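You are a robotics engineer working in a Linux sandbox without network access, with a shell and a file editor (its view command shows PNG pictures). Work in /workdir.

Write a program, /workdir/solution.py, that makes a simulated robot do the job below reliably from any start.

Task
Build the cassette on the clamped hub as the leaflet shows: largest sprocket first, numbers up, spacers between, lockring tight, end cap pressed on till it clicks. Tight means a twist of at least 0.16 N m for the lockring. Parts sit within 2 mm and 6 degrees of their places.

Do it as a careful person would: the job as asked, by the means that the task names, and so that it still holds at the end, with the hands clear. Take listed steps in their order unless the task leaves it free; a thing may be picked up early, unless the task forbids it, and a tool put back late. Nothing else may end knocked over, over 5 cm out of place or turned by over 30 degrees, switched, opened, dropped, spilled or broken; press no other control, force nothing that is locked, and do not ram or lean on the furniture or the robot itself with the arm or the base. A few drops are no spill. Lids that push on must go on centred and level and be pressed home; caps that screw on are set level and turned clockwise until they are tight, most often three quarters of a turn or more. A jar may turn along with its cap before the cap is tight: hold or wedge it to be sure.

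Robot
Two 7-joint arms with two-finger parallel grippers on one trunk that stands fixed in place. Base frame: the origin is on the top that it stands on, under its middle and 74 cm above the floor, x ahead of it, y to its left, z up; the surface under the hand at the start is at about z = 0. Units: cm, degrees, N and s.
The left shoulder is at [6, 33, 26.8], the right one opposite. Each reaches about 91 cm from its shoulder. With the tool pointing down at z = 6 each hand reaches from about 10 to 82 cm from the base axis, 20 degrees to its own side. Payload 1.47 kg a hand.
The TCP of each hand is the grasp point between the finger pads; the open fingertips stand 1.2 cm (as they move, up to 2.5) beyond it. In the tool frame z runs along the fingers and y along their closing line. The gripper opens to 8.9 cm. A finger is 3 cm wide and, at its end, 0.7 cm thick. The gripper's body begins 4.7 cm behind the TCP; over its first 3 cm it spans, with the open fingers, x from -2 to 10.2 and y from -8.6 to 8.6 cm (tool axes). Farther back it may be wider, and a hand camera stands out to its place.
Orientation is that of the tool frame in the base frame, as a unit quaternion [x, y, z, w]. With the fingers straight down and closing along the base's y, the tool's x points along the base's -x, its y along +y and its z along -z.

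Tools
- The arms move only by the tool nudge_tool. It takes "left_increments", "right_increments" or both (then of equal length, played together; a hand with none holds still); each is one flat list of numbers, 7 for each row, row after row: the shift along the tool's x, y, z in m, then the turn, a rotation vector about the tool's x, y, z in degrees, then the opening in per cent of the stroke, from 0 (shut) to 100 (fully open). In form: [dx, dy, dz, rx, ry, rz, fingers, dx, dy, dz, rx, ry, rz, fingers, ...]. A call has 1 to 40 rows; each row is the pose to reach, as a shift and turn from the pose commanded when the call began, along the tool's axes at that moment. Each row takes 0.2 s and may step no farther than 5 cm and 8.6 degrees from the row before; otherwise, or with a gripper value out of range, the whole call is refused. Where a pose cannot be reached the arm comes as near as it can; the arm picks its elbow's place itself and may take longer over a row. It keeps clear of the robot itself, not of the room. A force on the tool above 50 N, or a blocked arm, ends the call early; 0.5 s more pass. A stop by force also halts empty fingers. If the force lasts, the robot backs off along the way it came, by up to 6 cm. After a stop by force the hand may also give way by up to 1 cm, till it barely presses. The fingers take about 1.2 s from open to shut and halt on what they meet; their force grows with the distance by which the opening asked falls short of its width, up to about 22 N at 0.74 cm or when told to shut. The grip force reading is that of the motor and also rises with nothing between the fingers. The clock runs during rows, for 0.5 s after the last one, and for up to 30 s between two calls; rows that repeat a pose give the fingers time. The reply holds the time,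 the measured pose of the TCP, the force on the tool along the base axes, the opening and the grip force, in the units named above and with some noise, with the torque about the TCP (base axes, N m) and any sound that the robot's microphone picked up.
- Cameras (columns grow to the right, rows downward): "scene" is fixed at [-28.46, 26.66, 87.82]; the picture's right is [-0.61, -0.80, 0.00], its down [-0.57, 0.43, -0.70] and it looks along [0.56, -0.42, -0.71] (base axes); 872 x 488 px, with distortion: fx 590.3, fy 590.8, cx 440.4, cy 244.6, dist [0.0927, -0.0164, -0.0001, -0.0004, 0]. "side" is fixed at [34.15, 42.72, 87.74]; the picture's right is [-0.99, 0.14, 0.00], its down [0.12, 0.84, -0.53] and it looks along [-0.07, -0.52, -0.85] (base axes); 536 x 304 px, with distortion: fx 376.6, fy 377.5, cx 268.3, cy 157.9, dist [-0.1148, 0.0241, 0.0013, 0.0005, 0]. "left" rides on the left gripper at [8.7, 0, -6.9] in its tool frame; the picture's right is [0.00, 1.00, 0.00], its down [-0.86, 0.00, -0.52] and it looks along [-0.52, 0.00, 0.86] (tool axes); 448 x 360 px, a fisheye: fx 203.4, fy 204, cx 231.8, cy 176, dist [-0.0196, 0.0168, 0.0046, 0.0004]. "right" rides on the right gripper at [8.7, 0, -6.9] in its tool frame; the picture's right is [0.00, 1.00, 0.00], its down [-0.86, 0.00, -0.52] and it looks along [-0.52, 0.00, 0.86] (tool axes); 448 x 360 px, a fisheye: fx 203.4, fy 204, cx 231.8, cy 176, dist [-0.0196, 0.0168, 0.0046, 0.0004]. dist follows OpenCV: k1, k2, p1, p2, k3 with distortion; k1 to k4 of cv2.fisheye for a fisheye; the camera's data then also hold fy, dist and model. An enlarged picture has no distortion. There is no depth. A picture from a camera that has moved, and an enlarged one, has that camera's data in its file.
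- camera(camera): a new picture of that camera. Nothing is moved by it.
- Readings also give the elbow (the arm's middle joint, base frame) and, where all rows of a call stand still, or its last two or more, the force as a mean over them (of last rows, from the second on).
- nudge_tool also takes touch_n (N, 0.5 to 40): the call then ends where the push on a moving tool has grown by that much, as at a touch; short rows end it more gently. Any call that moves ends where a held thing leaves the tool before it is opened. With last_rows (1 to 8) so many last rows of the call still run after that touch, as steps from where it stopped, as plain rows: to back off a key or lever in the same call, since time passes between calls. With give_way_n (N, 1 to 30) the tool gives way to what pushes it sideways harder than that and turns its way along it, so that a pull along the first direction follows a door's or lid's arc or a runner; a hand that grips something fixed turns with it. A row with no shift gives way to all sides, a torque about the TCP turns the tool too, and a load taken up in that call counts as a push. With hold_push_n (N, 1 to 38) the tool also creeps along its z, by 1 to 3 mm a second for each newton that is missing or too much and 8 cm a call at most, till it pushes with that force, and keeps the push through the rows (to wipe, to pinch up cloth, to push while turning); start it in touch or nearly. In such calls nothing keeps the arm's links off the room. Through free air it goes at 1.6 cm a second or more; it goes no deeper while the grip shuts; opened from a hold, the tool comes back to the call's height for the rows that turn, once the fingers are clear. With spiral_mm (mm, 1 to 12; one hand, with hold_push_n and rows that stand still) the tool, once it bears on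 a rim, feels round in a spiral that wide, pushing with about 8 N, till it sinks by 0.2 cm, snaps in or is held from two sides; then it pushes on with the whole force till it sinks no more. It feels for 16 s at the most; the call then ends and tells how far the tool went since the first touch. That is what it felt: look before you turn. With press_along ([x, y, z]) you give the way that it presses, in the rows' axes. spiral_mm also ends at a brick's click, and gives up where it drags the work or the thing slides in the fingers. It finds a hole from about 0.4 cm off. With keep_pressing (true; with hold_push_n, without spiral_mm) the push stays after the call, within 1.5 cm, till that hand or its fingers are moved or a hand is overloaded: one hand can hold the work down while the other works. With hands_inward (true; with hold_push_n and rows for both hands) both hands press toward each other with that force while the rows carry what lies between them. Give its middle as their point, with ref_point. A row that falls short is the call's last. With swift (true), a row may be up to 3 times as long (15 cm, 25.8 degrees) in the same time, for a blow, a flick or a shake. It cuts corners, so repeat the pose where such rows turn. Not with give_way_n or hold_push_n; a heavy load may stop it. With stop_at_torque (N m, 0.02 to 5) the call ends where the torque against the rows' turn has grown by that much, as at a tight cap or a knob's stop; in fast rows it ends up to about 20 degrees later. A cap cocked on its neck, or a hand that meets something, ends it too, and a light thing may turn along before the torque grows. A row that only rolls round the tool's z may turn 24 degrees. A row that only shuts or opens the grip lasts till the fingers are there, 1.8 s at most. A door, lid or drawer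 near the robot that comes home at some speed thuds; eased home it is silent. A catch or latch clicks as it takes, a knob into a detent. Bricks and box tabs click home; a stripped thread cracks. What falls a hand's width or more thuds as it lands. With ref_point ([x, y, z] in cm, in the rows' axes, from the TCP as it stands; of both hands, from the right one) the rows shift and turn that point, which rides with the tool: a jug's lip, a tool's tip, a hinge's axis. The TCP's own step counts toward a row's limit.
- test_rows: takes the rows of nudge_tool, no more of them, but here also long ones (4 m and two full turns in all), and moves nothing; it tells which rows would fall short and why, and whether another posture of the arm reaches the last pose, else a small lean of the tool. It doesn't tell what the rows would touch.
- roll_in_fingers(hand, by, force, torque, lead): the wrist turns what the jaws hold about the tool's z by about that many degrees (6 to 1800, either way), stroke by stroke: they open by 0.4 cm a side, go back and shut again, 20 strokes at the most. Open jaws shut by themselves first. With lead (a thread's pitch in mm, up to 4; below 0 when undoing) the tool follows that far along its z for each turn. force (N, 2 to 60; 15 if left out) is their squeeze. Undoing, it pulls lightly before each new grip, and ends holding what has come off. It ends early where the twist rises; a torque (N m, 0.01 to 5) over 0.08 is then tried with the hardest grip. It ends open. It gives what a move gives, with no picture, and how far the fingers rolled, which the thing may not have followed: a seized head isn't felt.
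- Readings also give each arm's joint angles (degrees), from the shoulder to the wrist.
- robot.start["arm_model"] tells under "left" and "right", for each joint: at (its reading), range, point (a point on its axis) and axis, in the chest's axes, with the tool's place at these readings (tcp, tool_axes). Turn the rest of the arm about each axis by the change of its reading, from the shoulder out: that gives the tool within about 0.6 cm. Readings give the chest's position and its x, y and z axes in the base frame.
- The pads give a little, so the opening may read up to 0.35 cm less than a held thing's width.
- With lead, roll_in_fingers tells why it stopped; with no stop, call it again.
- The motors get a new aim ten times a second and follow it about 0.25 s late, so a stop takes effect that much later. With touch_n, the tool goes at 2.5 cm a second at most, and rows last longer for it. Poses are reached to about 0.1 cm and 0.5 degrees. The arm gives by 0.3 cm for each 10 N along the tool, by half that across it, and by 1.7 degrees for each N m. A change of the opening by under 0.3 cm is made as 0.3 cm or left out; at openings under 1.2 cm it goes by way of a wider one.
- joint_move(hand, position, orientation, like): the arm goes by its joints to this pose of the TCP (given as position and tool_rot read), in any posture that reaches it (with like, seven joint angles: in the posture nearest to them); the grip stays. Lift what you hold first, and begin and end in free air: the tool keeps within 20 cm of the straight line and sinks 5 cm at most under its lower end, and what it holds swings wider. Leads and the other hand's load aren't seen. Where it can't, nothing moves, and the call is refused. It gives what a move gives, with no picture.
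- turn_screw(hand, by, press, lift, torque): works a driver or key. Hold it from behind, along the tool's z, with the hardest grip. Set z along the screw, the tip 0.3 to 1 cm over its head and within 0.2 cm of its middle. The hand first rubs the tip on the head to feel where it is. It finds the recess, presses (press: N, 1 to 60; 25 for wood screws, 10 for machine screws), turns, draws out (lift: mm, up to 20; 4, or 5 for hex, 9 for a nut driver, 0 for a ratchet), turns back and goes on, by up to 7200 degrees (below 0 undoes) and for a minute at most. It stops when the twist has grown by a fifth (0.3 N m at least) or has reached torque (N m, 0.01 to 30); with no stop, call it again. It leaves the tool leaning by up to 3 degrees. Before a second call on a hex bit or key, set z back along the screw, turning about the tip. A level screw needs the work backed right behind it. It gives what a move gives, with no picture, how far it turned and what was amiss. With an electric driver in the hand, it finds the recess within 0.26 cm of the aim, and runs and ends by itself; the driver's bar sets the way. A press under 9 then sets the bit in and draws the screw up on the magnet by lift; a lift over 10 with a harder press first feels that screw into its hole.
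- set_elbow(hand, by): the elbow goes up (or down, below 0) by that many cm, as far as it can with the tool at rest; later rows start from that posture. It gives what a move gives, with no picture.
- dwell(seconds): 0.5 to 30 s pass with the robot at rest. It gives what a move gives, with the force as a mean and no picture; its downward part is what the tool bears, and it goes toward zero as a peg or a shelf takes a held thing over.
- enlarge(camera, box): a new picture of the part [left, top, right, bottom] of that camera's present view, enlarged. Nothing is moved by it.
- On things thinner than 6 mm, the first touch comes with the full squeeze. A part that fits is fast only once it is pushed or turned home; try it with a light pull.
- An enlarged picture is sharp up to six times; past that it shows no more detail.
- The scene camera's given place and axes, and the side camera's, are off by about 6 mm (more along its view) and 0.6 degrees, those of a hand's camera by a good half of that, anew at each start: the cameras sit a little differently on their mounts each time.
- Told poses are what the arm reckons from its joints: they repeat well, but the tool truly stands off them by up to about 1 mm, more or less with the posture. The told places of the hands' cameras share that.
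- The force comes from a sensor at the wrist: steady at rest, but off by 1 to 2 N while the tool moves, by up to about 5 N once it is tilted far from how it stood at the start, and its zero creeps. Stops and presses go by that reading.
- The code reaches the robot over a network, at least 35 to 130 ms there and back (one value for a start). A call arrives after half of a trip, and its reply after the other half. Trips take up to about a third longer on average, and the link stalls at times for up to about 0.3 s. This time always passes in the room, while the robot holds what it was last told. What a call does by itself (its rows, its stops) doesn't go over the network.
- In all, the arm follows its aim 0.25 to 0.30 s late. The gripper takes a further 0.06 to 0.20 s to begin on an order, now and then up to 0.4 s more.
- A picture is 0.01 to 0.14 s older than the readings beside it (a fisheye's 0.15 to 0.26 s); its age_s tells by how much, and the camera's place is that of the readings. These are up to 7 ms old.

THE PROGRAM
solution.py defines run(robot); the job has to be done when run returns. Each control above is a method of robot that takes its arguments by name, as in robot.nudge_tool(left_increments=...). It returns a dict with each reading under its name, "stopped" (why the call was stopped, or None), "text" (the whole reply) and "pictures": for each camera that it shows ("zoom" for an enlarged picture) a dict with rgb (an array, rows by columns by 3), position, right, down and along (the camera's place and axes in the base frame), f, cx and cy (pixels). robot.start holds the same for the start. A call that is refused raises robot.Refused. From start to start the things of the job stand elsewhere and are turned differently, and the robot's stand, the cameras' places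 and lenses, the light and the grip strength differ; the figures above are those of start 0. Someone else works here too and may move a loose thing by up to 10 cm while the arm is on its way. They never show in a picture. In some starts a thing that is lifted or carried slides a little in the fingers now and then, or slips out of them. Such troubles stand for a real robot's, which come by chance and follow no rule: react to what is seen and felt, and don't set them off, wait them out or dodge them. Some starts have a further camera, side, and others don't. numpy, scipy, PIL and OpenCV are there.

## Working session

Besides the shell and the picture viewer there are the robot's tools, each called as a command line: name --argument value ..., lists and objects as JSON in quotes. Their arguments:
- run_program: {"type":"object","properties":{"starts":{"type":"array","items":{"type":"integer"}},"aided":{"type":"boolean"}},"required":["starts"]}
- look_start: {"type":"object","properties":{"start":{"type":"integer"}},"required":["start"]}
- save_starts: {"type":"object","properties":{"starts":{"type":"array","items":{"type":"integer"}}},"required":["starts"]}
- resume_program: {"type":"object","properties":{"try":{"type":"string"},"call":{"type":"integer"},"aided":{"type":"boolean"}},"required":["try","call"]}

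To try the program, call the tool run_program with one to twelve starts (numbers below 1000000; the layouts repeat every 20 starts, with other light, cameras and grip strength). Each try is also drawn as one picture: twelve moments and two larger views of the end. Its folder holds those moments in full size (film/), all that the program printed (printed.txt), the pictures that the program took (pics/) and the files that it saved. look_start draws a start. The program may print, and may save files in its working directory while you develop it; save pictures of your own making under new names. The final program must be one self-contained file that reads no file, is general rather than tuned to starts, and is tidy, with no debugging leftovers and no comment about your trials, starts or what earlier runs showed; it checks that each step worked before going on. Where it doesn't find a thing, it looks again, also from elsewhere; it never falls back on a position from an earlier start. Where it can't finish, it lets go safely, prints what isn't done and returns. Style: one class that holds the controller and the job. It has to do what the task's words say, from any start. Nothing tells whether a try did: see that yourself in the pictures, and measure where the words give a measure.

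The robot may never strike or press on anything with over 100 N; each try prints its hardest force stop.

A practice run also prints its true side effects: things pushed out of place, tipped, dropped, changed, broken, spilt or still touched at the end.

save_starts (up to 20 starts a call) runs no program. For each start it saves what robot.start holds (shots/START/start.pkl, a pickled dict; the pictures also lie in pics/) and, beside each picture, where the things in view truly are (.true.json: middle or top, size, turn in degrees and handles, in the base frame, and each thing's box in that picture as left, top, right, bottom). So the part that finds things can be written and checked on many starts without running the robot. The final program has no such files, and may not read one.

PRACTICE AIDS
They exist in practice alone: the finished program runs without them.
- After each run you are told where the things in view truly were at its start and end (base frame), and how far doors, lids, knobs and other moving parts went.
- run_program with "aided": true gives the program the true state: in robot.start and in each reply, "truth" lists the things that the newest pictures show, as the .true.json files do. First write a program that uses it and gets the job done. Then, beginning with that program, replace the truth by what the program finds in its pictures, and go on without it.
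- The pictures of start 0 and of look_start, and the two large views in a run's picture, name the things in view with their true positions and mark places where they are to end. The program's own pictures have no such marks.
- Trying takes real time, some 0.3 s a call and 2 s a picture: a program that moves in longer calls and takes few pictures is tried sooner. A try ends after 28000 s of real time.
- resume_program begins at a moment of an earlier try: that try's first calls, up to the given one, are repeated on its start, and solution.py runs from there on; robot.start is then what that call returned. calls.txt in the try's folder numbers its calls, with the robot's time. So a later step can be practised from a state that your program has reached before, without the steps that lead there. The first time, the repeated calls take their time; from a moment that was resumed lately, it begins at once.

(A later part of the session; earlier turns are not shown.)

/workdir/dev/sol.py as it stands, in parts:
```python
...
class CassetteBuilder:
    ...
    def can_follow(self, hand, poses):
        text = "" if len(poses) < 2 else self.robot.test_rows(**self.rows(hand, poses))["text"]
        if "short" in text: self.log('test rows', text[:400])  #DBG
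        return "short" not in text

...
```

```bash
cd /workdir && cp solution.py sol_056.py && cp -r src src_056 && ls runs/056_start320 && grep -n "left the tool" runs/056_start3{16,20,23}/calls.txt | cut -c1-260 | head -20; tail -5 runs/056_start320/calls.txt | cut -c1-300
```

```text
calls.txt
film
film.png
pics
printed.txt
solution.py
999 1540.5 s nudge_tool
1000 1542.1 s joint_move
1001 1542.9 s nudge_tool
1002 1542.9 s enlarge
1003 1545.2 s joint_move
```

View /workdir/runs/056_start320/film.png

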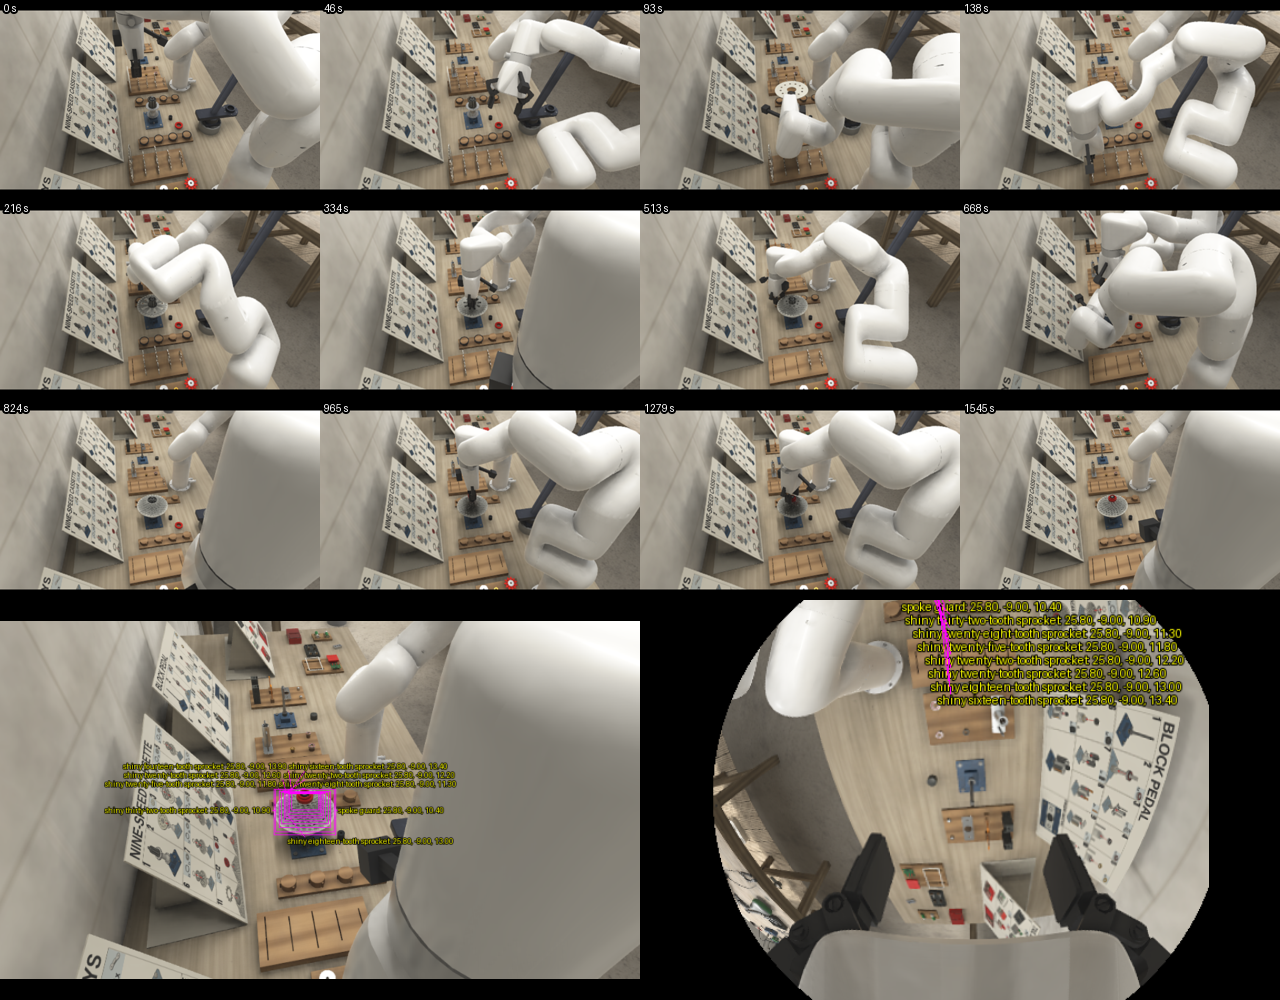

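```bash
cd /workdir && cat runs/056_start320/printed.txt; awk '$2>1040 && $2<1420' runs/056_start320/calls.txt | awk '{printf "%s:%s:%s ", $1,$2,$4} END{print ""}' | sed 's/nudge_tool/n/g; s/joint_move/jm/g; s/test_rows/tr/g' ; ls runs/056_start320/pics | tail -60 | tr '\n' ' '; cat dev/pic_at.py
```

```text
lockring: the left hand has lost its part
lockring: the lockring does not come tight
lockring: the lockring is not on the hub
lockring: the lockring is not to be seen
lockring: the lockring is not to be seen
lockring: the lockring is not to be seen
lockring: the lockring is not to be seen
lockring: the lockring is not to be seen
lockring: the lockring is not to be seen
lockring: the lockring is not to be seen
Not done: lockring, end cap
764:1044.8:roll_in_fingers 765:1045.8:n 766:1047.4:n 767:1049.0:n 768:1050.4:n 769:1052.0:n 770:1053.4:n 771:1054.8:n 772:1056.0:n 773:1108.5:roll_in_fingers 774:1109.5:n 775:1162.0:roll_in_fingers 776:1163.0:n 777:1215.3:roll_in_fingers 778:1216.3:n 779:1268.8:roll_in_fingers 780:1269.8:n 781:1271.2:n 782:1272.6:n 783:1274.2:n 784:1275.8:n 785:1277.4:n 786:1278.6:n 787:1279.4:n 788:1281.0:n 789:1283.1:jm 790:1285.0:jm 791:1286.2:n 792:1288.0:jm 793:1288.1:tr 794:1288.9:n 795:1289.9:n 796:1290.0:enlarge 797:1291.8:n 798:1293.2:n 799:1294.6:n 800:1295.4:n 801:1297.0:n 802:1298.7:jm 803:1300.2:n 804:1302.7:jm 805:1303.5:n 806:1303.5:enlarge 807:1304.5:n 808:1306.9:jm 809:1307.7:n 810:1307.7:enlarge 811:1309.8:jm 812:1311.2:n 813:1314.1:jm 814:1314.9:n 815:1314.9:enlarge 816:1317.3:jm 817:1318.1:n 818:1320.4:jm 819:1321.2:n 820:1321.3:enlarge 821:1322.2:n 822:1323.5:jm 823:1324.2:n 824:1324.3:enlarge 825:1325.2:n 826:1326.6:jm 827:1327.4:n 828:1327.4:enlarge 829:1329.6:jm 830:1330.5:n 831:1332.5:jm 832:1334.4:jm 833:1335.2:n 834:1335.2:enlarge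 835:1336.2:n 836:1337.9:jm 837:1340.3:jm 838:1341.1:n 839:1341.1:enlarge 840:1343.7:jm 841:1346.4:jm 842:1347.2:n 843:1349.1:jm 844:1349.9:n 845:1350.0:enlarge 846:1351.9:jm 847:1353.5:n 848:1355.5:jm 849:1356.3:n 850:1356.4:enlarge 851:1357.3:n 852:1358.7:jm 853:1359.5:n 854:1359.6:enlarge 855:1360.5:n 856:1361.8:jm 857:1362.6:n 858:1362.7:enlarge 859:1364.7:jm 860:1365.7:n 861:1368.0:jm 862:1368.8:n 863:1368.9:enlarge 864:1369.8:n 865:1372.2:jm 866:1373.0:n 867:1373.1:enlarge 868:1375.3:jm 869:1376.1:n 870:1379.0:jm 871:1379.8:n 872:1379.8:enlarge 873:1382.8:jm 874:1383.6:n 875:1385.7:jm 876:1386.5:n 877:1386.5:enlarge 878:1387.5:n 879:1388.7:jm 880:1389.5:n 881:1389.6:enlarge 882:1390.5:n 883:1392.2:jm 884:1393.0:n 885:1393.0:enlarge 886:1395.5:jm 887:1397.2:n 888:1399.7:jm 889:1401.5:jm 890:1403.1:n 891:1403.1:enlarge 892:1404.1:n 893:1406.4:jm 894:1407.3:n 895:1407.3:enlarge 896:1410.2:jm 897:1411.0:n 898:1413.0:jm 899:1413.8:n 900:1413.8:enlarge 901:1415.9:jm 902:1416.7:n 903:1419.2:jm 
820_zoom.json 820_zoom.png 858_zoom.json 858_zoom.png 868_zoom.json 868_zoom.png 872_zoom.json 872_zoom.png 877_zoom.json 877_zoom.png 882_zoom.json 882_zoom.png 886_zoom.json 886_zoom.png 890_zoom.json 890_zoom.png 896_zoom.json 896_zoom.png 901_zoom.json 901_zoom.png 908_zoom.json 908_zoom.png 913_zoom.json 913_zoom.png 917_zoom.json 917_zoom.png 921_zoom.json 921_zoom.png 926_zoom.json 926_zoom.png 930_zoom.json 930_zoom.png 935_zoom.json 935_zoom.png 940_zoom.json 940_zoom.png 944_zoom.json 944_zoom.png 948_zoom.json 948_zoom.png 954_zoom.json 954_zoom.png 958_zoom.json 958_zoom.png 963_zoom.json 963_zoom.png 969_zoom.json 969_zoom.png 973_zoom.json 973_zoom.png 977_zoom.json 977_zoom.png 983_zoom.json 983_zoom.png 987_zoom.json 987_zoom.png 992_zoom.json 992_zoom.png 997_zoom.json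 997_zoom.png import sys,re,glob,os
d=sys.argv[1]
calls=[l.split() for l in open(d+'/calls.txt') if l[0].isdigit()]
pics=sorted(glob.glob(d+'/pics/*_zoom.png'),key=lambda p:int(os.path.basename(p).split('_')[0]))
en=[float(c[1]) for c in calls if c[3]=='enlarge']
for t in sys.argv[2:]:
    i=min(range(len(en)),key=lambda i:abs(en[i]-float(t)))
    print(pics[i],end=' ')
```

```bash
cd /workdir && awk '$2>940 && $2<1050' runs/056_start320/calls.txt | awk '{printf "%s:%s:%s ", $1,$2,$4} END{print ""}' | sed 's/nudge_tool/n/g; s/joint_move/jm/g; s/test_rows/tr/g' ; ls runs/056_start320/pics/*.png | xargs -n1 basename | sort -n | awk -F_ '$1>700 && $1<900 || $1>990' | tr '\n' ' '; echo; python3 mont.py v/b.png 4 400 $(ls runs/056_start320/pics/*.png | awk -F/ '{split($4,a,"_"); if (a[1]>730 && a[1]<830) print a[1], $0}' | sort -n | cut -d' ' -f2); ls runs/056_start320/film; grep -n "ROUND\b\|LOCKRING\|AXLE_TOP\|BODY_TOP\|CAP_HOME" src/p0*.py; sed -n '/^ROUND/,/^}/p' src/p0b_parts.py
```

```text
728:940.5:jm 729:941.3:n 730:941.3:enlarge 731:943.0:n 732:944.8:jm 733:947.0:jm 734:947.0:tr 735:948.0:n 736:949.2:n 737:949.2:enlarge 738:950.2:n 739:952.6:n 740:954.2:n 741:955.6:n 742:956.9:n 743:958.2:n 744:960.1:jm 745:961.6:jm 746:961.7:tr 747:962.5:n 748:963.6:n 749:963.6:enlarge 750:963.8:enlarge 751:965.0:n 752:967.2:n 753:968.4:n 754:969.5:n 755:971.4:jm 756:973.4:jm 757:974.6:n 758:977.1:jm 759:977.1:tr 760:977.9:n 761:978.9:n 762:979.0:enlarge 763:980.8:n 764:1044.8:roll_in_fingers 765:1045.8:n 766:1047.4:n 767:1049.0:n 
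705_zoom.png 721_zoom.png 738_zoom.png 740_zoom.png 746_zoom.png 747_zoom.png 749_zoom.png 750_zoom.png 766_zoom.png 774_zoom.png 787_zoom.png 794_zoom.png 806_zoom.png 807_zoom.png 820_zoom.png 858_zoom.png 868_zoom.png 872_zoom.png 877_zoom.png 882_zoom.png 886_zoom.png 890_zoom.png 896_zoom.png 992_zoom.png 997_zoom.png 1001_zoom.png 1005_zoom.png 1012_zoom.png 1016_zoom.png 1022_zoom.png 1028_zoom.png 1032_zoom.png 1036_zoom.png 1042_zoom.png 1047_zoom.png 1053_zoom.png 1059_zoom.png 1063_zoom.png 1067_zoom.png 
00_0s.png
01_46s.png
02_93s.png
03_138s.png
04_216s.png
05_334s.png
06_513s.png
07_668s.png
08_824s.png
09_965s.png
10_1279s.png
11_1545s.png
src/p0b_parts.py:7:FLANGE_RADIUS, FLANGE_TOP, SHOULDER_TOP, BODY_TOP, AXLE_TOP = 3.1, 10.3, 10.8, 14.6, 16.2
src/p0b_parts.py:18:ROUND = {"pegged spacer": (SPACER_RADIUS, SPACER_BORE, SPACER_THICK, GREY, PEG_TOP, 0.75),
src/p0b_parts.py:23:LOCKRING_SET, LOCKRING_TIGHT, CAP_HOME = 15.9, 15.3, 16.7
ROUND = {"pegged spacer": (SPACER_RADIUS, SPACER_BORE, SPACER_THICK, GREY, PEG_TOP, 0.75),
         "spacer": (SPACER_RADIUS, SPACER_BORE, SPACER_THICK, GREY, SPACER_THICK, 0.75),
         "lockring": (1.87, 1.17, 0.9, -RED, 1.4, 1.0),
         "end cap": (0.95, 0, 2.0, GREY, 2.0, 1.35)}
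SPACER_BIAS = np.array([0.02, 0.03, 0])
LOCKRING_SET, LOCKRING_TIGHT, CAP_HOME = 15.9, 15.3, 16.7
```

View /workdir/v/b.png

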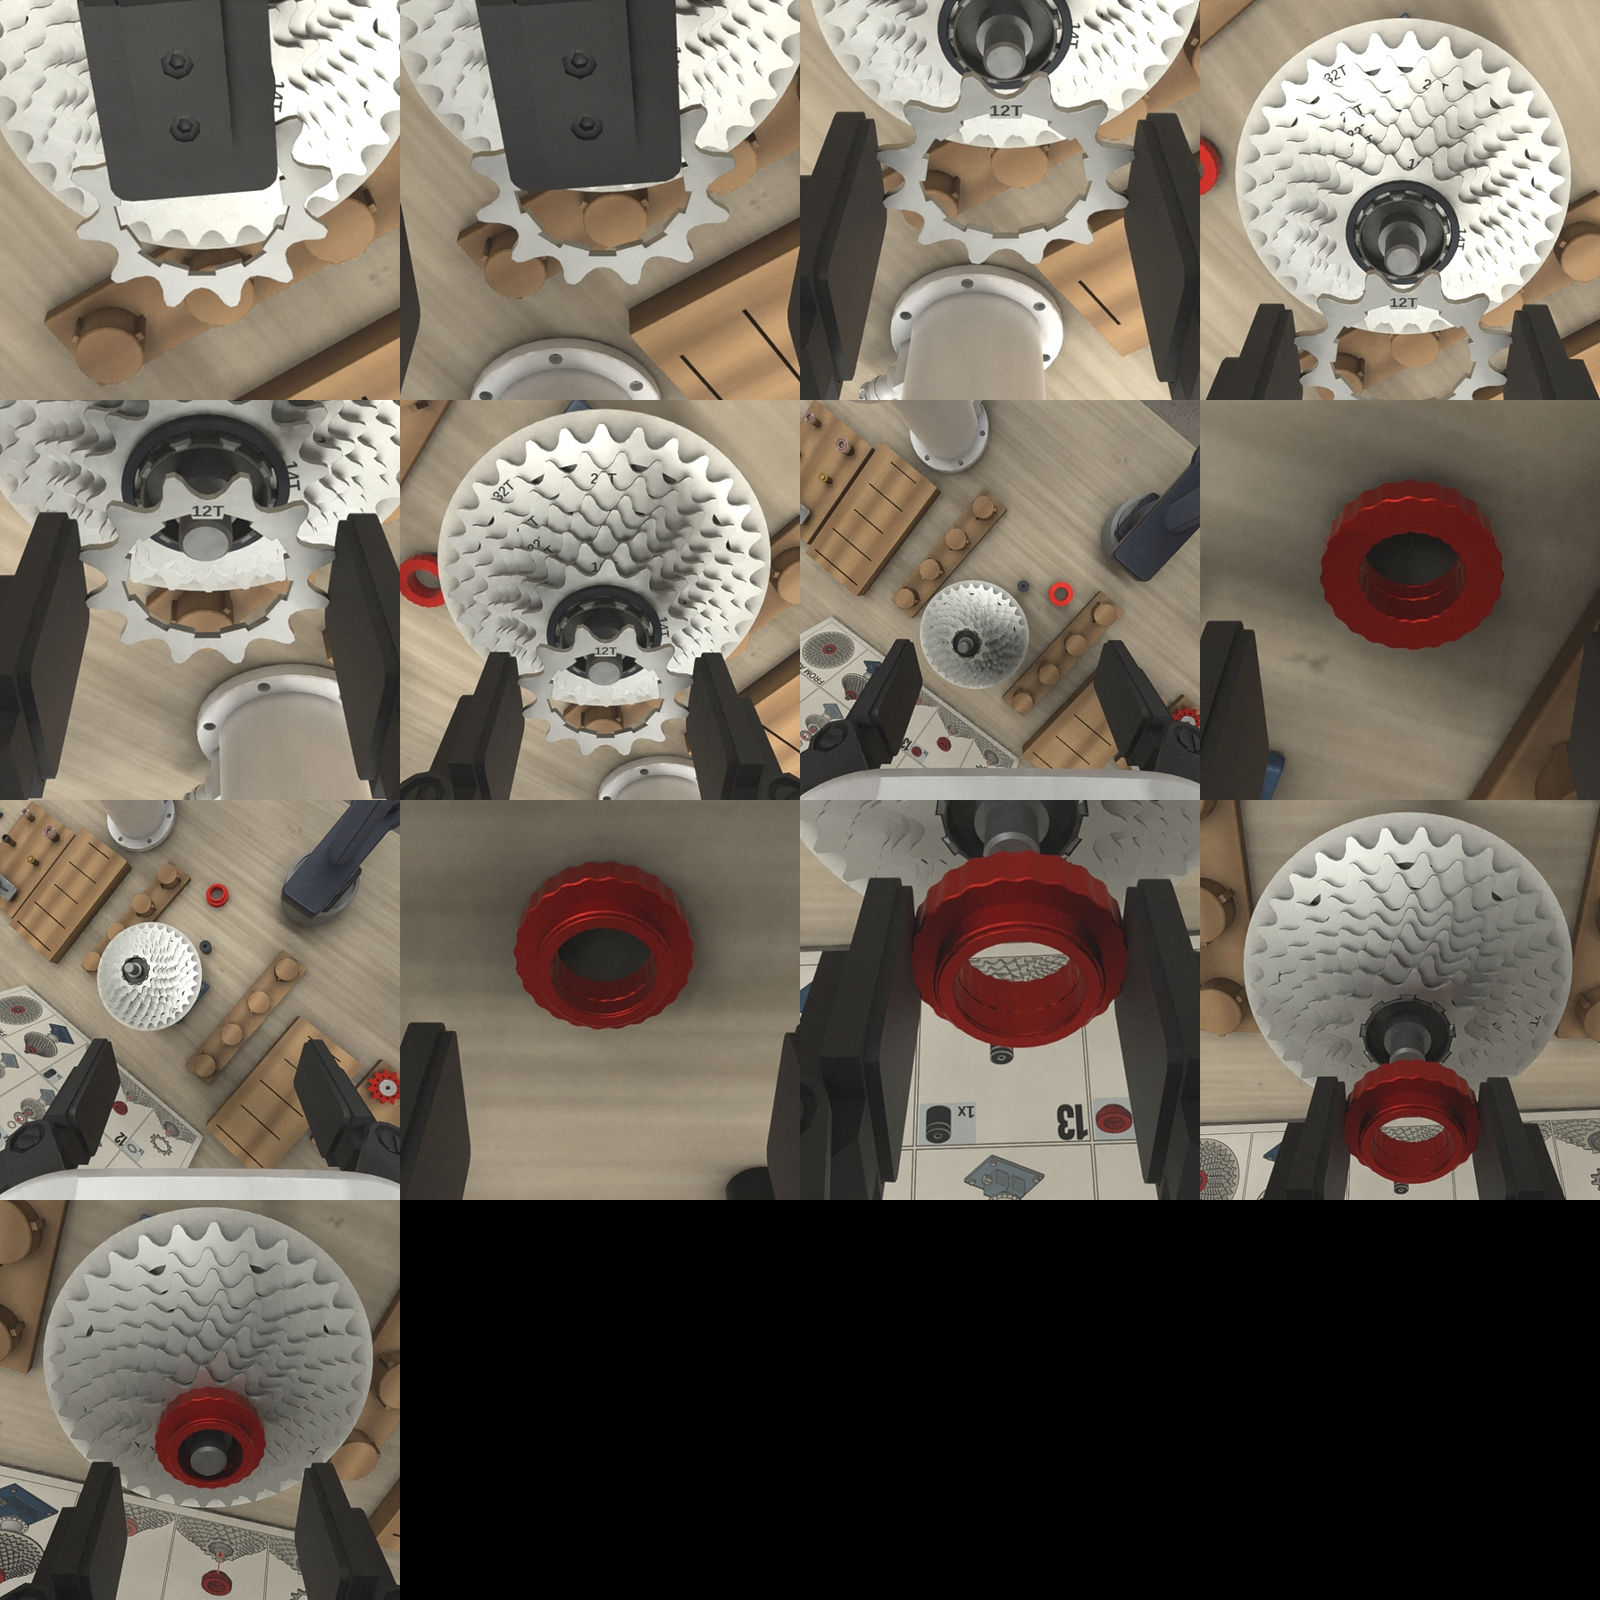

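```bash
cd /workdir && python3 mont.py v/c.png 4 400 $(for s in 312 313 314 315 316 317 318 319 321 322 323; do ls runs/056_start$s/pics/*.png | awk -F/ '{split($4,a,"_"); print a[1], $0}' | sort -n | tail -1 | cut -d' ' -f2; done); cat src/p9_plate.py
```

```text
    # ------------------------------------------------------------------ plates

    @staticmethod
    def bite(k):
        """How far from a plate's middle the TCP holds it: deep, but clear of the hub if the plate is fed that way."""
        return finger_reach(0) + (0.6 if k >= FIRST_SMALL else max(2.3, PLATES[k][1] - 4.5))

    def pick_track(self, k, lean, flip):
        middle, plate = self.racked[k]
        face = plate[:, 2]
        rise = unit(UP - face * face[2])
        along = turn(face, lean) @ -rise
        grasp, clear = middle - along * self.bite(k), middle - along * (PLATES[k][1] + finger_reach(0) + 1.5)
        way = [clear - along * 3 - face * 6, clear, grasp, grasp + rise * 2.5, grasp + rise * 2.5 - along * 5.5]
        return [(p, tool_frame(along, flip * face)) for p in way]

    def feed_track(self, hand, k, bearing, flip):
        """The poses that hold a pinched plate over the hub from this side, numbers up, lower it and leave it."""
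        along = turn(np.cross(heading(bearing), UP), 5 if k else 8) @ -heading(bearing)
        axes = tool_frame(along, flip * unit(UP - along * along[2]))
        heights = (22, 21) if k >= FIRST_SMALL else (20, FEED_DEPTH)
        high, low = (level(self.axis[hand], z) - along * self.bite(k) for z in heights)
        return [(high, axes), (low, axes), (low - along * 6, axes)]

    def mismatch(self, k, plate):
        """The turn that brings the notches of a plate with these axes over the splines."""
        return wrap(self.phase - bearing_of(plate[:, 0]), SPLINE_PITCH) if k else 0.0

    def feeds(self, hand, k, flip, held):
        """The tracks that feed a plate with these axes in the tool frame, and what its notches make each one cost."""
        tracks = [self.feed_track(hand, k, bearing if hand == "left" else -bearing, flip) for bearing in FEED_BEARINGS]
        turns = np.array([self.mismatch(k, track[0][1] @ held) for track in tracks])
        return tracks, 60 * np.maximum(np.abs(turns) - 5, 0) * (k < FIRST_SMALL)

    def choose_pinch(self, k):
        """Sends a hand to the pinch that suits both the rack and the hub; gives the hand, the lean and the flip."""
        holds = [(lean, flip) for lean in range(-50, 51, 10) for flip in (1, -1)]
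        tracks, extra = [self.pick_track(k, *hold) for hold in holds], {}
        for hand in HANDS:
            costs = {flip: self.costs(hand, self.feeds(hand, k, flip, LEVEL)[0], 1) for flip in (1, -1)}
            extra[hand] = np.array([
                2 * abs(lean) + (costs[flip] + self.feeds(hand, k, flip, track[0][1].T @ self.racked[k][1])[1]).min()
                for (lean, flip), track in zip(holds, tracks)])
        hand, n = self.send(tracks, 1.9, extra)
        self.log('hold', k, hand, holds[n])  #DBG
        return hand, *holds[n]

    def sight_plate(self, hand, k):
        """Takes a last look at a racked plate, and forgets its place if it is not there.

        A plate that is gripped while it leans wedges in its slot, so the pose that is kept is the upright one.
        """
        self.missed, axes = self.racked.pop(k)
        picture = self.snap(hand, self.missed, PLATES[k][1] + 2)
        middle, axes, share = self.standing_plate(picture, k, self.missed, axes, 1.5)
        if share < (0.55 if k else 0.4):
            raise RuntimeError("the plate is not in its slot")
        righting = turn(np.cross(UP, axes[:, 2]), np.degrees(axes[2, 2]))
        height = middle[2] - (SLOT_FLOOR + RACK_TOP) / 2
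        self.racked[k] = middle + (UP - UP @ righting) * height, righting @ axes

    def reslot(self, k):
        """Takes a small sprocket that is too near an arm's column by its rim and stands it two slots farther off."""
        across = rim_width(k)

        def track(lean, flip):
            middle, plate = self.racked[k]
            face = unit(plate[:, 2] * [1, 1, 0])
            along, low = (turn(np.cross(face, UP), lean) @ v for v in (-UP, -face))
            grasp = middle + along * (0.3 - finger_reach(across)) - low * 0.5
            way = [-along * 8, -along * 5, ORIGIN, UP * 2.5, UP * 2.5 - face * 2 * SLOT_PITCH]
            return [(grasp + p, tool_frame(along, flip * np.cross(UP, face))) for p in way]

        holds = [(lean, flip) for lean in (45, 50, 55) for flip in (1, -1)]
        hand, n = self.send([track(*hold) for hold in holds], across + 1.2)
        self.sight_plate(hand, k)
        way, (middle, plate) = track(*holds[n]), self.racked.pop(k)
        self.pick(hand, way, across - 0.5, across + 0.4)
        top, axes = way[-1]
        for aside in sorted(np.linspace(-0.28, 0.28, 9), key=abs):
            goal = top + plate[:, 2] * aside - UP * 2.5
            self.glide(hand, [(goal + UP * 2.2, axes), (goal, axes)], step=0.5, touch_n=4)
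            if self.pose(hand)[0][2] < goal[2] + 0.9:
                break
        else:
            raise RuntimeError("the sprocket does not go into the other slot")
        self.let_go(hand, across + 1.2)
        self.shift(hand, -7 * axes[:, 2])
        self.racked[k] = middle + goal - way[2][0], plate

    def carry(self, hand, k, offset, held):
        """Notes the room that a held plate takes up."""
        rim = heading(np.arange(0, 360, 30)) @ held.T * (PLATES[k][1] - 1) + offset
        self.load[hand] = np.c_[rim, np.full(len(rim), 1.3)]

    def take_plate(self, k):
        """Pinches a racked plate; gives the hand and the plate's pose in its tool frame."""
        try:
            hand, lean, flip = self.choose_pinch(k)
        except RuntimeError:
            if k < FIRST_SMALL or self.racked[k][0][0] > self.hub[0] - 3:
                raise
            self.reslot(k)
            hand, lean, flip = self.choose_pinch(k)
        self.sight_plate(hand, k)
        track = self.pick_track(k, lean, flip)
        offset, held = UP * self.bite(k), track[2][1].T @ self.racked.pop(k)[1]
        self.pick(hand, track, 0.04, 0.5)
        self.carry(hand, k, offset, held)
        return hand, offset, held

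    @staticmethod
    def edge_track(k, middle, plate, angle, side, lean, short=0.0):
        """The way to take a lying plate between its bore and its rim, with the lower corners of leaning fingers.

        They go as deep as the bore allows, less the length short.
        """
        out, face, radius = plate @ heading(angle), plate[:, 2], PLATES[k][1]
        depth, bore = max(0.2, 0.8 * np.sin(np.radians(2 * lean)) - short), 1.65 if k else 2.0
        square = tool_frame(-face, side * out)
        axes = turn(side * out, lean) @ square
        corner = middle + out * (radius + bore) / 2 - square[:, 0] * (depth - 0.1) / np.tan(np.radians(2 * lean))
        grasp = corner - face * depth + axes @ (1.5, 0, -finger_reach(radius - bore))
        way = (2 * face - 7 * axes[:, 2], 2.8 * face, ORIGIN, 2.5 * UP, 7 * UP + 2 * face)
        return [(grasp + p, axes) for p in way]

    def offers(self, hand, k, side, lean):
        """The poses in which a hand that has a plate by its edge holds it level over the hub for the other hand."""
        angles = np.arange(80, 131, 10) * (1 if hand == "left" else -1)
        return [self.edge_track(k, level(self.hub, 23), LEVEL, angle, side, lean)[2:3] for angle in angles]

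    def choose_edge(self, k, middle, plate):
        """Sends a hand to the best way of taking a lying plate by its edge; gives the hand and that hold."""
        places, radius = PLATES[k][0] or 24, PLATES[k][1]
        angles = 90 + np.arange(0.5, places, 1 + (places > 20)) * 360 / places
        grips = [(side, lean) for side in (1, -1) for lean in ((15,) if plate[2, 2] > 0.995 else (25, 40))]
        holds = [(angle, *grip) for angle in angles for grip in grips]
        tracks = [self.edge_track(k, middle, plate, *hold) for hold in holds]
        fingers = np.array([p + np.array([(0, y, z) for y in (-1, 1) for z in (-1, 1)]) * (0, radius / 2, 1) @ axes.T
                            for p, axes in (track[2] for track in tracks)])
        cramped = 60 * np.maximum(1 - drum_gap(fingers, 1.5, self.drums()), 0)
        cramped += self.snags(tracks, radius - 0.8, middle, plate, radius)
        steep = np.array([100 * (1 + track[2][1][2, 2]) for track in tracks])
        offering = {hand: [self.costs(hand, self.offers(hand, k, *grip), radius).min() for grip in grips]
                    for hand in HANDS}
        extra = {hand: cramped + steep + np.tile(offering[hand], len(angles)) for hand in HANDS}
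        hand, n = self.send_tight(tracks, radius - 0.8, extra)
        self.log('edge', cramped[n], cramped.min(), extra[hand][n])  #DBG
        self.glide(hand, tracks[n][1:2])
        return hand, holds[n]

    def take_lying(self, k, middle, plate):
        """Takes a plate that lies or leans somewhere by its edge and holds it level over the hub.

        Gives the hand and the plate's pose in its tool frame, with the plate's z on the side of its number.
        """
        teeth, radius = PLATES[k]
        picture = self.overview(middle + 26 * unit(plate[:, 2] + UP * max(1, self.attempt)), middle, radius + 1.5)
        shape = plate_edges(k, self.eye(picture, middle, plate))
        middle, plate, _ = self.locate(picture, shape, middle, plate, EITHER, 0.4, 180, range(6), (4, 2))
        face_up = not teeth or self.number_shows(picture, k, middle, plate)
        hand, hold = self.choose_edge(k, middle, plate)
        picture = self.snap(hand, middle, radius + 1)
        middle, plate, share = self.find_plate(picture, k, middle, plate, 0.4, 2)
        self.log('lying', k, hand, hold, middle, np.degrees(np.arccos(plate[2, 2])), share, face_up, 0.0)  #DBG
        if share < 0.3:
            raise RuntimeError("the plate is not where it was seen")
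        face_up = face_up or self.number_shows(picture, k, middle, plate)
        deepest = self.edge_track(k, middle, plate, *hold)[2]
        self.glide(hand, [deepest], touch_n=4)
        track = self.edge_track(k, middle, plate, *hold, max(0, (self.pose(hand)[0] - deepest[0]) @ plate[:, 2] - 0.1))
        self.pick(hand, track, radius - 2.5, radius - 1.2, 0.45)
        offset, held = (middle - track[2][0]) @ track[2][1], track[2][1].T @ plate
        self.carry(hand, k, offset, held)
        self.go(hand, self.offers(hand, k, *hold[1:]))
        offset, held, picture = self.plate_in_hand(hand, hand, k, offset, held, rough=True)
        p, axes = self.pose(hand)
        face_up = face_up or self.number_shows(picture, k, p + axes @ offset, axes @ held)
        return hand, offset, held if face_up else held @ turn(heading(40 * (teeth % 2)), 180)

    def pass_to_pinch(self, k, giver, offset, held):
        """The other hand pinches a plate that is held by its edge; gives that hand and the plate's pose in it."""
        hand, (p, axes), opening = OTHER[giver], self.pose(giver), self.width(giver) + 0.8
        middle, plate = p + axes @ offset, axes @ held
        toward = unit(axes @ np.r_[0, -offset[1], 0])
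        toward = unit(toward - plate[:, 2] * (toward @ plate[:, 2]))
        tools = [tool_frame(turn(plate[:, 2], swing) @ toward, flip * plate[:, 2])
                 for swing in range(-45, 46, 15) for flip in (1, -1)]
        tracks = [[(middle - tool[:, 2] * (PLATES[k][1] + away), tool) for away in (7, 4.5)] for tool in tools]
        self.grip(hand, 1.9)
        tool = tools[self.go(hand, tracks)]
        self.close_on(hand, (middle - tool[:, 2] * self.bite(k), tool), 0.04, 0.5)
        self.let_go(giver, opening)
        self.shift(giver, -7 * axes[:, 2])
        self.carry(hand, k, UP * self.bite(k), tool.T @ plate)
        self.park(giver)
        return hand, UP * self.bite(k), tool.T @ plate

    def fetch_plate(self, k, middle, plate):
        """Pinches a plate, in its slot or where it was seen astray; gives the hand and the plate's pose in it."""
        if k not in self.racked:
            if plate is not None and plate[2, 2] > 0.13:
                return self.pass_to_pinch(k, *self.take_lying(k, middle, plate))
            self.find_racked(list(islice(self.viewpoints(), 3)))
            if plate is not None:
                self.racked[k] = middle, plate @ turn(heading(40 * (PLATES[k][0] % 2)), 180 * (plate[0, 2] > 0))
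        if k not in self.racked:
            raise RuntimeError("the plate is not to be seen")
        return self.take_plate(k)

    def plate_in_hand(self, viewer, hand, k, offset, held, rough):
        """Where a plate sits in a hand, as the viewer's camera sees it: its pose in the tool frame and the picture."""
        (p, axes), pinched_by = self.pose(hand), hand if hand != viewer else None
        for half, swing in ((0.2, 2), (1.2, 12), (3.2, 30))[rough:]:
            picture = self.snap(viewer, p + axes @ offset, PLATES[k][1] + max(1, half))
            middle, plate, _ = self.find_plate(picture, k, p + axes @ offset, axes @ held, half, swing, pinched_by)
            middle, plate, share = self.find_plate(picture, k, middle, plate, 0.05, 0, pinched_by)
            self.log('in hand', k, 'slide', (middle - p) @ axes - offset, np.degrees(Rotation.from_matrix(axes.T @ plate @ held.T).as_rotvec()), share)  #DBG
            if share > 0.4:
                return (middle - p) @ axes, axes.T @ plate, picture
        raise RuntimeError("the plate does not show in the fingers")

    def release_plate(self, hand, k):
        self.let_go(hand, 0.8)
        self.shift(hand, self.aim[hand][1][:, 2] * (self.bite(k) - PLATES[k][1] - 3.6), step=1)

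    def feed_plate(self, k, hand, offset, held):
        """Lines a pinched plate up under the other hand's camera, starts it on the splines and lets it slide."""
        viewer = OTHER[hand]
        self.shift(hand, -2.7 * UP, rest=0)
        self.grip(viewer, STROKE)
        self.look(viewer, level(self.axis[viewer], 36), self.axis[viewer])
        for n, twist in enumerate((0, *TWISTS)):
            offset, held, picture = self.plate_in_hand(viewer, hand, k, offset, held, rough=n == 0)
            axle, axes = self.find_axle(picture), self.pose(hand)[1]
            self.log('feed', k, self.pose(hand)[0] + axes @ offset - axle, self.mismatch(k, axes @ held))  #DBG
            axes = turn(UP, self.mismatch(k, axes @ held) + twist) @ axes
            if n == 0:
                self.glide(hand, [(level(axle, 17.3) - axes @ offset, axes)], rest=0)
            self.glide(hand, [(level(axle, 15.2 if n else 15.7) - axes @ offset, axes)], touch_n=4)
            if n and self.thread(hand, offset, level(axle, FEED_DEPTH), axes, BODY_TOP - 0.25):
                break
            if n:
                self.glide(hand, [(level(axle, 15.7) - axes @ offset, axes)])
        else:
            raise RuntimeError("the plate does not go onto the splines")
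        self.shift(hand, UP * (FEED_DEPTH - (self.aim[hand][0] + axes @ offset)[2]), rest=0)
        self.stacked[k] = bearing_of((axes @ held)[:, 0])
        self.release_plate(hand, k)
        self.shift(hand, 5 * UP, rest=0)

    def hand_over(self, k, giver, offset, held):
        """The other hand takes a pinched sprocket by its rim; gives the sprocket's pose in its tool frame.

        The fingertips go as far past it as still lets it reach the splines.
        """
        hand, across, depth = OTHER[giver], rim_width(k), np.clip(BODY_TOP - seat(k), 0.35, 1.0)
        self.shift(giver, -UP, rest=0)

        def track():
            p, axes = self.pose(giver)
            plate, away = axes @ held, bearing_of(held[2])
            tool = tool_frame(-plate[:, 2], plate @ heading(away + 90 - wrap(away, 360 / PLATES[k][0])))
            return [(p + axes @ offset + plate[:, 2] * (finger_reach(across) + z), tool) for z in (5, 1.5, -depth)]

        self.grip(hand, min(STROKE, across + 1.6))
        load, self.load[giver] = self.load[giver], NO_LOAD
        try:
            self.go(hand, [track()])
            offset, held, _ = self.plate_in_hand(hand, giver, k, offset, held, rough=True)
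            self.glide(hand, track()[1:2], touch_n=5)
            offset, held, _ = self.plate_in_hand(hand, giver, k, offset, held, rough=False)
            self.close_on(hand, track()[2], across - 0.45, across + 0.45)
        finally:
            self.load[giver] = load
        (p, axes), (q, others) = self.pose(hand), self.pose(giver)
        self.release_plate(giver, k)
        self.park(giver)
        return (q + others @ offset - p) @ axes, axes.T @ others @ held

    def lower_plate(self, k, hand, offset, held):
        """Sets a sprocket that is held by its rim on the splines."""
        for n, twist in enumerate((0, *TWISTS)):
            with suppress(RuntimeError):
                offset, held, _ = self.plate_in_hand(hand, hand, k, offset, held, rough=False)
            axis, plate = self.find_stack(hand), self.pose(hand)[1] @ held
            yaw = bearing_of(plate[:, 0]) + self.mismatch(k, plate)
            axes = turn(UP, yaw + twist) @ held.T
            self.glide(hand, [(level(axis, 15.2 if n else 17.0) - axes @ offset, axes)], touch_n=5)
            rest = seat(k) + max(0, finger_reach(rim_width(k)) - offset[2] - 0.35)
            limit = axis[2] + np.clip(BODY_TOP - 0.2, rest + 0.13, rest + 0.5)
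            if n and self.thread(hand, offset, axis + UP * (rest - 0.3), axes, limit) or n == len(TWISTS):
                break
            if n:
                self.glide(hand, [(level(axis, 17.0) - axes @ offset, axes)])
        self.stacked[k] = yaw
        self.let_go(hand, min(STROKE, rim_width(k) + 0.9))
        self.glide(hand, [(level(self.aim[hand][0], 22), axes)])

    def hub_tracks(self, hand, heights, bearings=range(0, 360, 20)):
        return [[(level(self.axis[hand], z), upright(b)) for z in heights] for b in bearings]

    def press(self, hand, top, opening, force=6, rub=None, bearings=range(0, 360, 20)):
        """Presses down with a fingertip on each side of the axle; gives how far above top the tips were stopped.

        rub is a shift and a twist through which the fingertips drag what they press on, with a wiggle at the end.
        """
        self.park(OTHER[hand])
        self.grip(hand, opening)
        reach = finger_reach(opening)
        tracks = self.hub_tracks(hand, (22, max(16, top + 1) + reach, top + reach - 0.06 * force), bearings)
        track = tracks[self.go(hand, tracks)]
        self.glide(hand, track[1:2], rest=0)
        self.glide(hand, track[2:], step=0.4, touch_n=force)
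        if rub is not None:
            p, axes = self.aim[hand]
            way = [(p + rub[0] + a / 5000 * heading(a), turn(UP, rub[1] + 3 * heading(a / 2)[1]) @ axes)
                   for a in range(0, 721, 40)]
            self.glide(hand, way, step=0.1, spin=2, hold_push_n=4)
            self.shift(hand, 0.5 * UP)
            self.glide(hand, [(level(self.aim[hand][0], track[2][0][2]), self.aim[hand][1])], step=0.3, touch_n=force)
        height = self.pose(hand)[0][2] - reach - top
        self.log('press', top, height, rub)  #DBG
        self.glide(hand, [(level(self.aim[hand][0], 20), self.aim[hand][1])])
        return height

    def plate_on_hub(self, hand, k):
        """How a plate lies on the hub: its middle from the axle's foot and its axes; None if it does not show."""
        self.grip(hand, STROKE)
        self.look(hand, level(self.axis[hand], 36), self.axis[hand])
        picture = self.snap(hand, level(self.hub, seat(k)), PLATES[k][1] + 1.6)
        axle = self.find_axle(picture)
        poses = axle_poses(k, axle, turn(UP, self.stacked[k]), 30, (10, 25))
        middle, plate, share = max((self.find_plate(picture, k, *pose, 0.5, 20) for pose in poses), key=share_of)
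        self.log('on hub', k, middle - level(axle, seat(k)), np.degrees(plate[:2, 2]), self.mismatch(k, plate), share)  #DBG
        if share < 0.35:
            return None
        self.stacked[k] = bearing_of(plate[:, 0])
        return middle - axle, plate

    def seat_plate(self, hand, k):
        """Presses a plate home; where it stays high, drags it to where the camera says that it belongs."""
        top, rub = seat(k) + PLATE_THICK / 2, None
        for n in range(6):
            bearings = range(70 * n, 70 * n + (60 if n else 360), 20)
            height = self.press(hand, top, 3.9 if k else 5.5, 6 + n, rub, bearings)
            if height < 0.14:
                return
            seen = self.plate_on_hub(hand, k)
            rub = (-level(seen[0], 0), self.mismatch(k, seen[1])) if seen else (ORIGIN, 12 * (-1) ** n)
            if height < 0.24 and np.linalg.norm(rub[0]) < (0.12 if k else 0.3) and abs(rub[1]) < 3:
                return
        raise RuntimeError("the plate does not go home")

    def fit_plate(self, k):
        """Fits a plate. The guard sits loosely and is checked again after the first sprocket has been dropped."""
        if k and not self.stacked:
            self.fit_plate(0)
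        middle, plate = (None, None) if k in self.racked or k in self.stacked else self.stray_plate(k)
        if plate is not None and np.linalg.norm((middle - self.hub)[:2]) < 1.7:
            self.stacked[k] = bearing_of(plate[:, 0])
        elif plate is not None and k == 1 and not self.plate_on_hub(self.nearer_hand(), 0):
            self.stacked.clear()
            raise RuntimeError("the spoke guard is no longer on the hub")
        hand = self.nearer_hand()
        if k not in self.stacked:
            giver, offset, held = self.fetch_plate(k, middle, plate)
            self.go(giver, *self.feeds(giver, k, np.sign(held[1, 2]), held))
            hand = OTHER[giver]
            if k < FIRST_SMALL:
                self.feed_plate(k, giver, offset, held)
            else:
                self.lower_plate(k, hand, *self.hand_over(k, giver, offset, held))
        self.seat_plate(hand, k)

    def nearer_hand(self):
        return min(HANDS, key=lambda hand: np.linalg.norm(self.pose(hand)[0] - self.hub))
```

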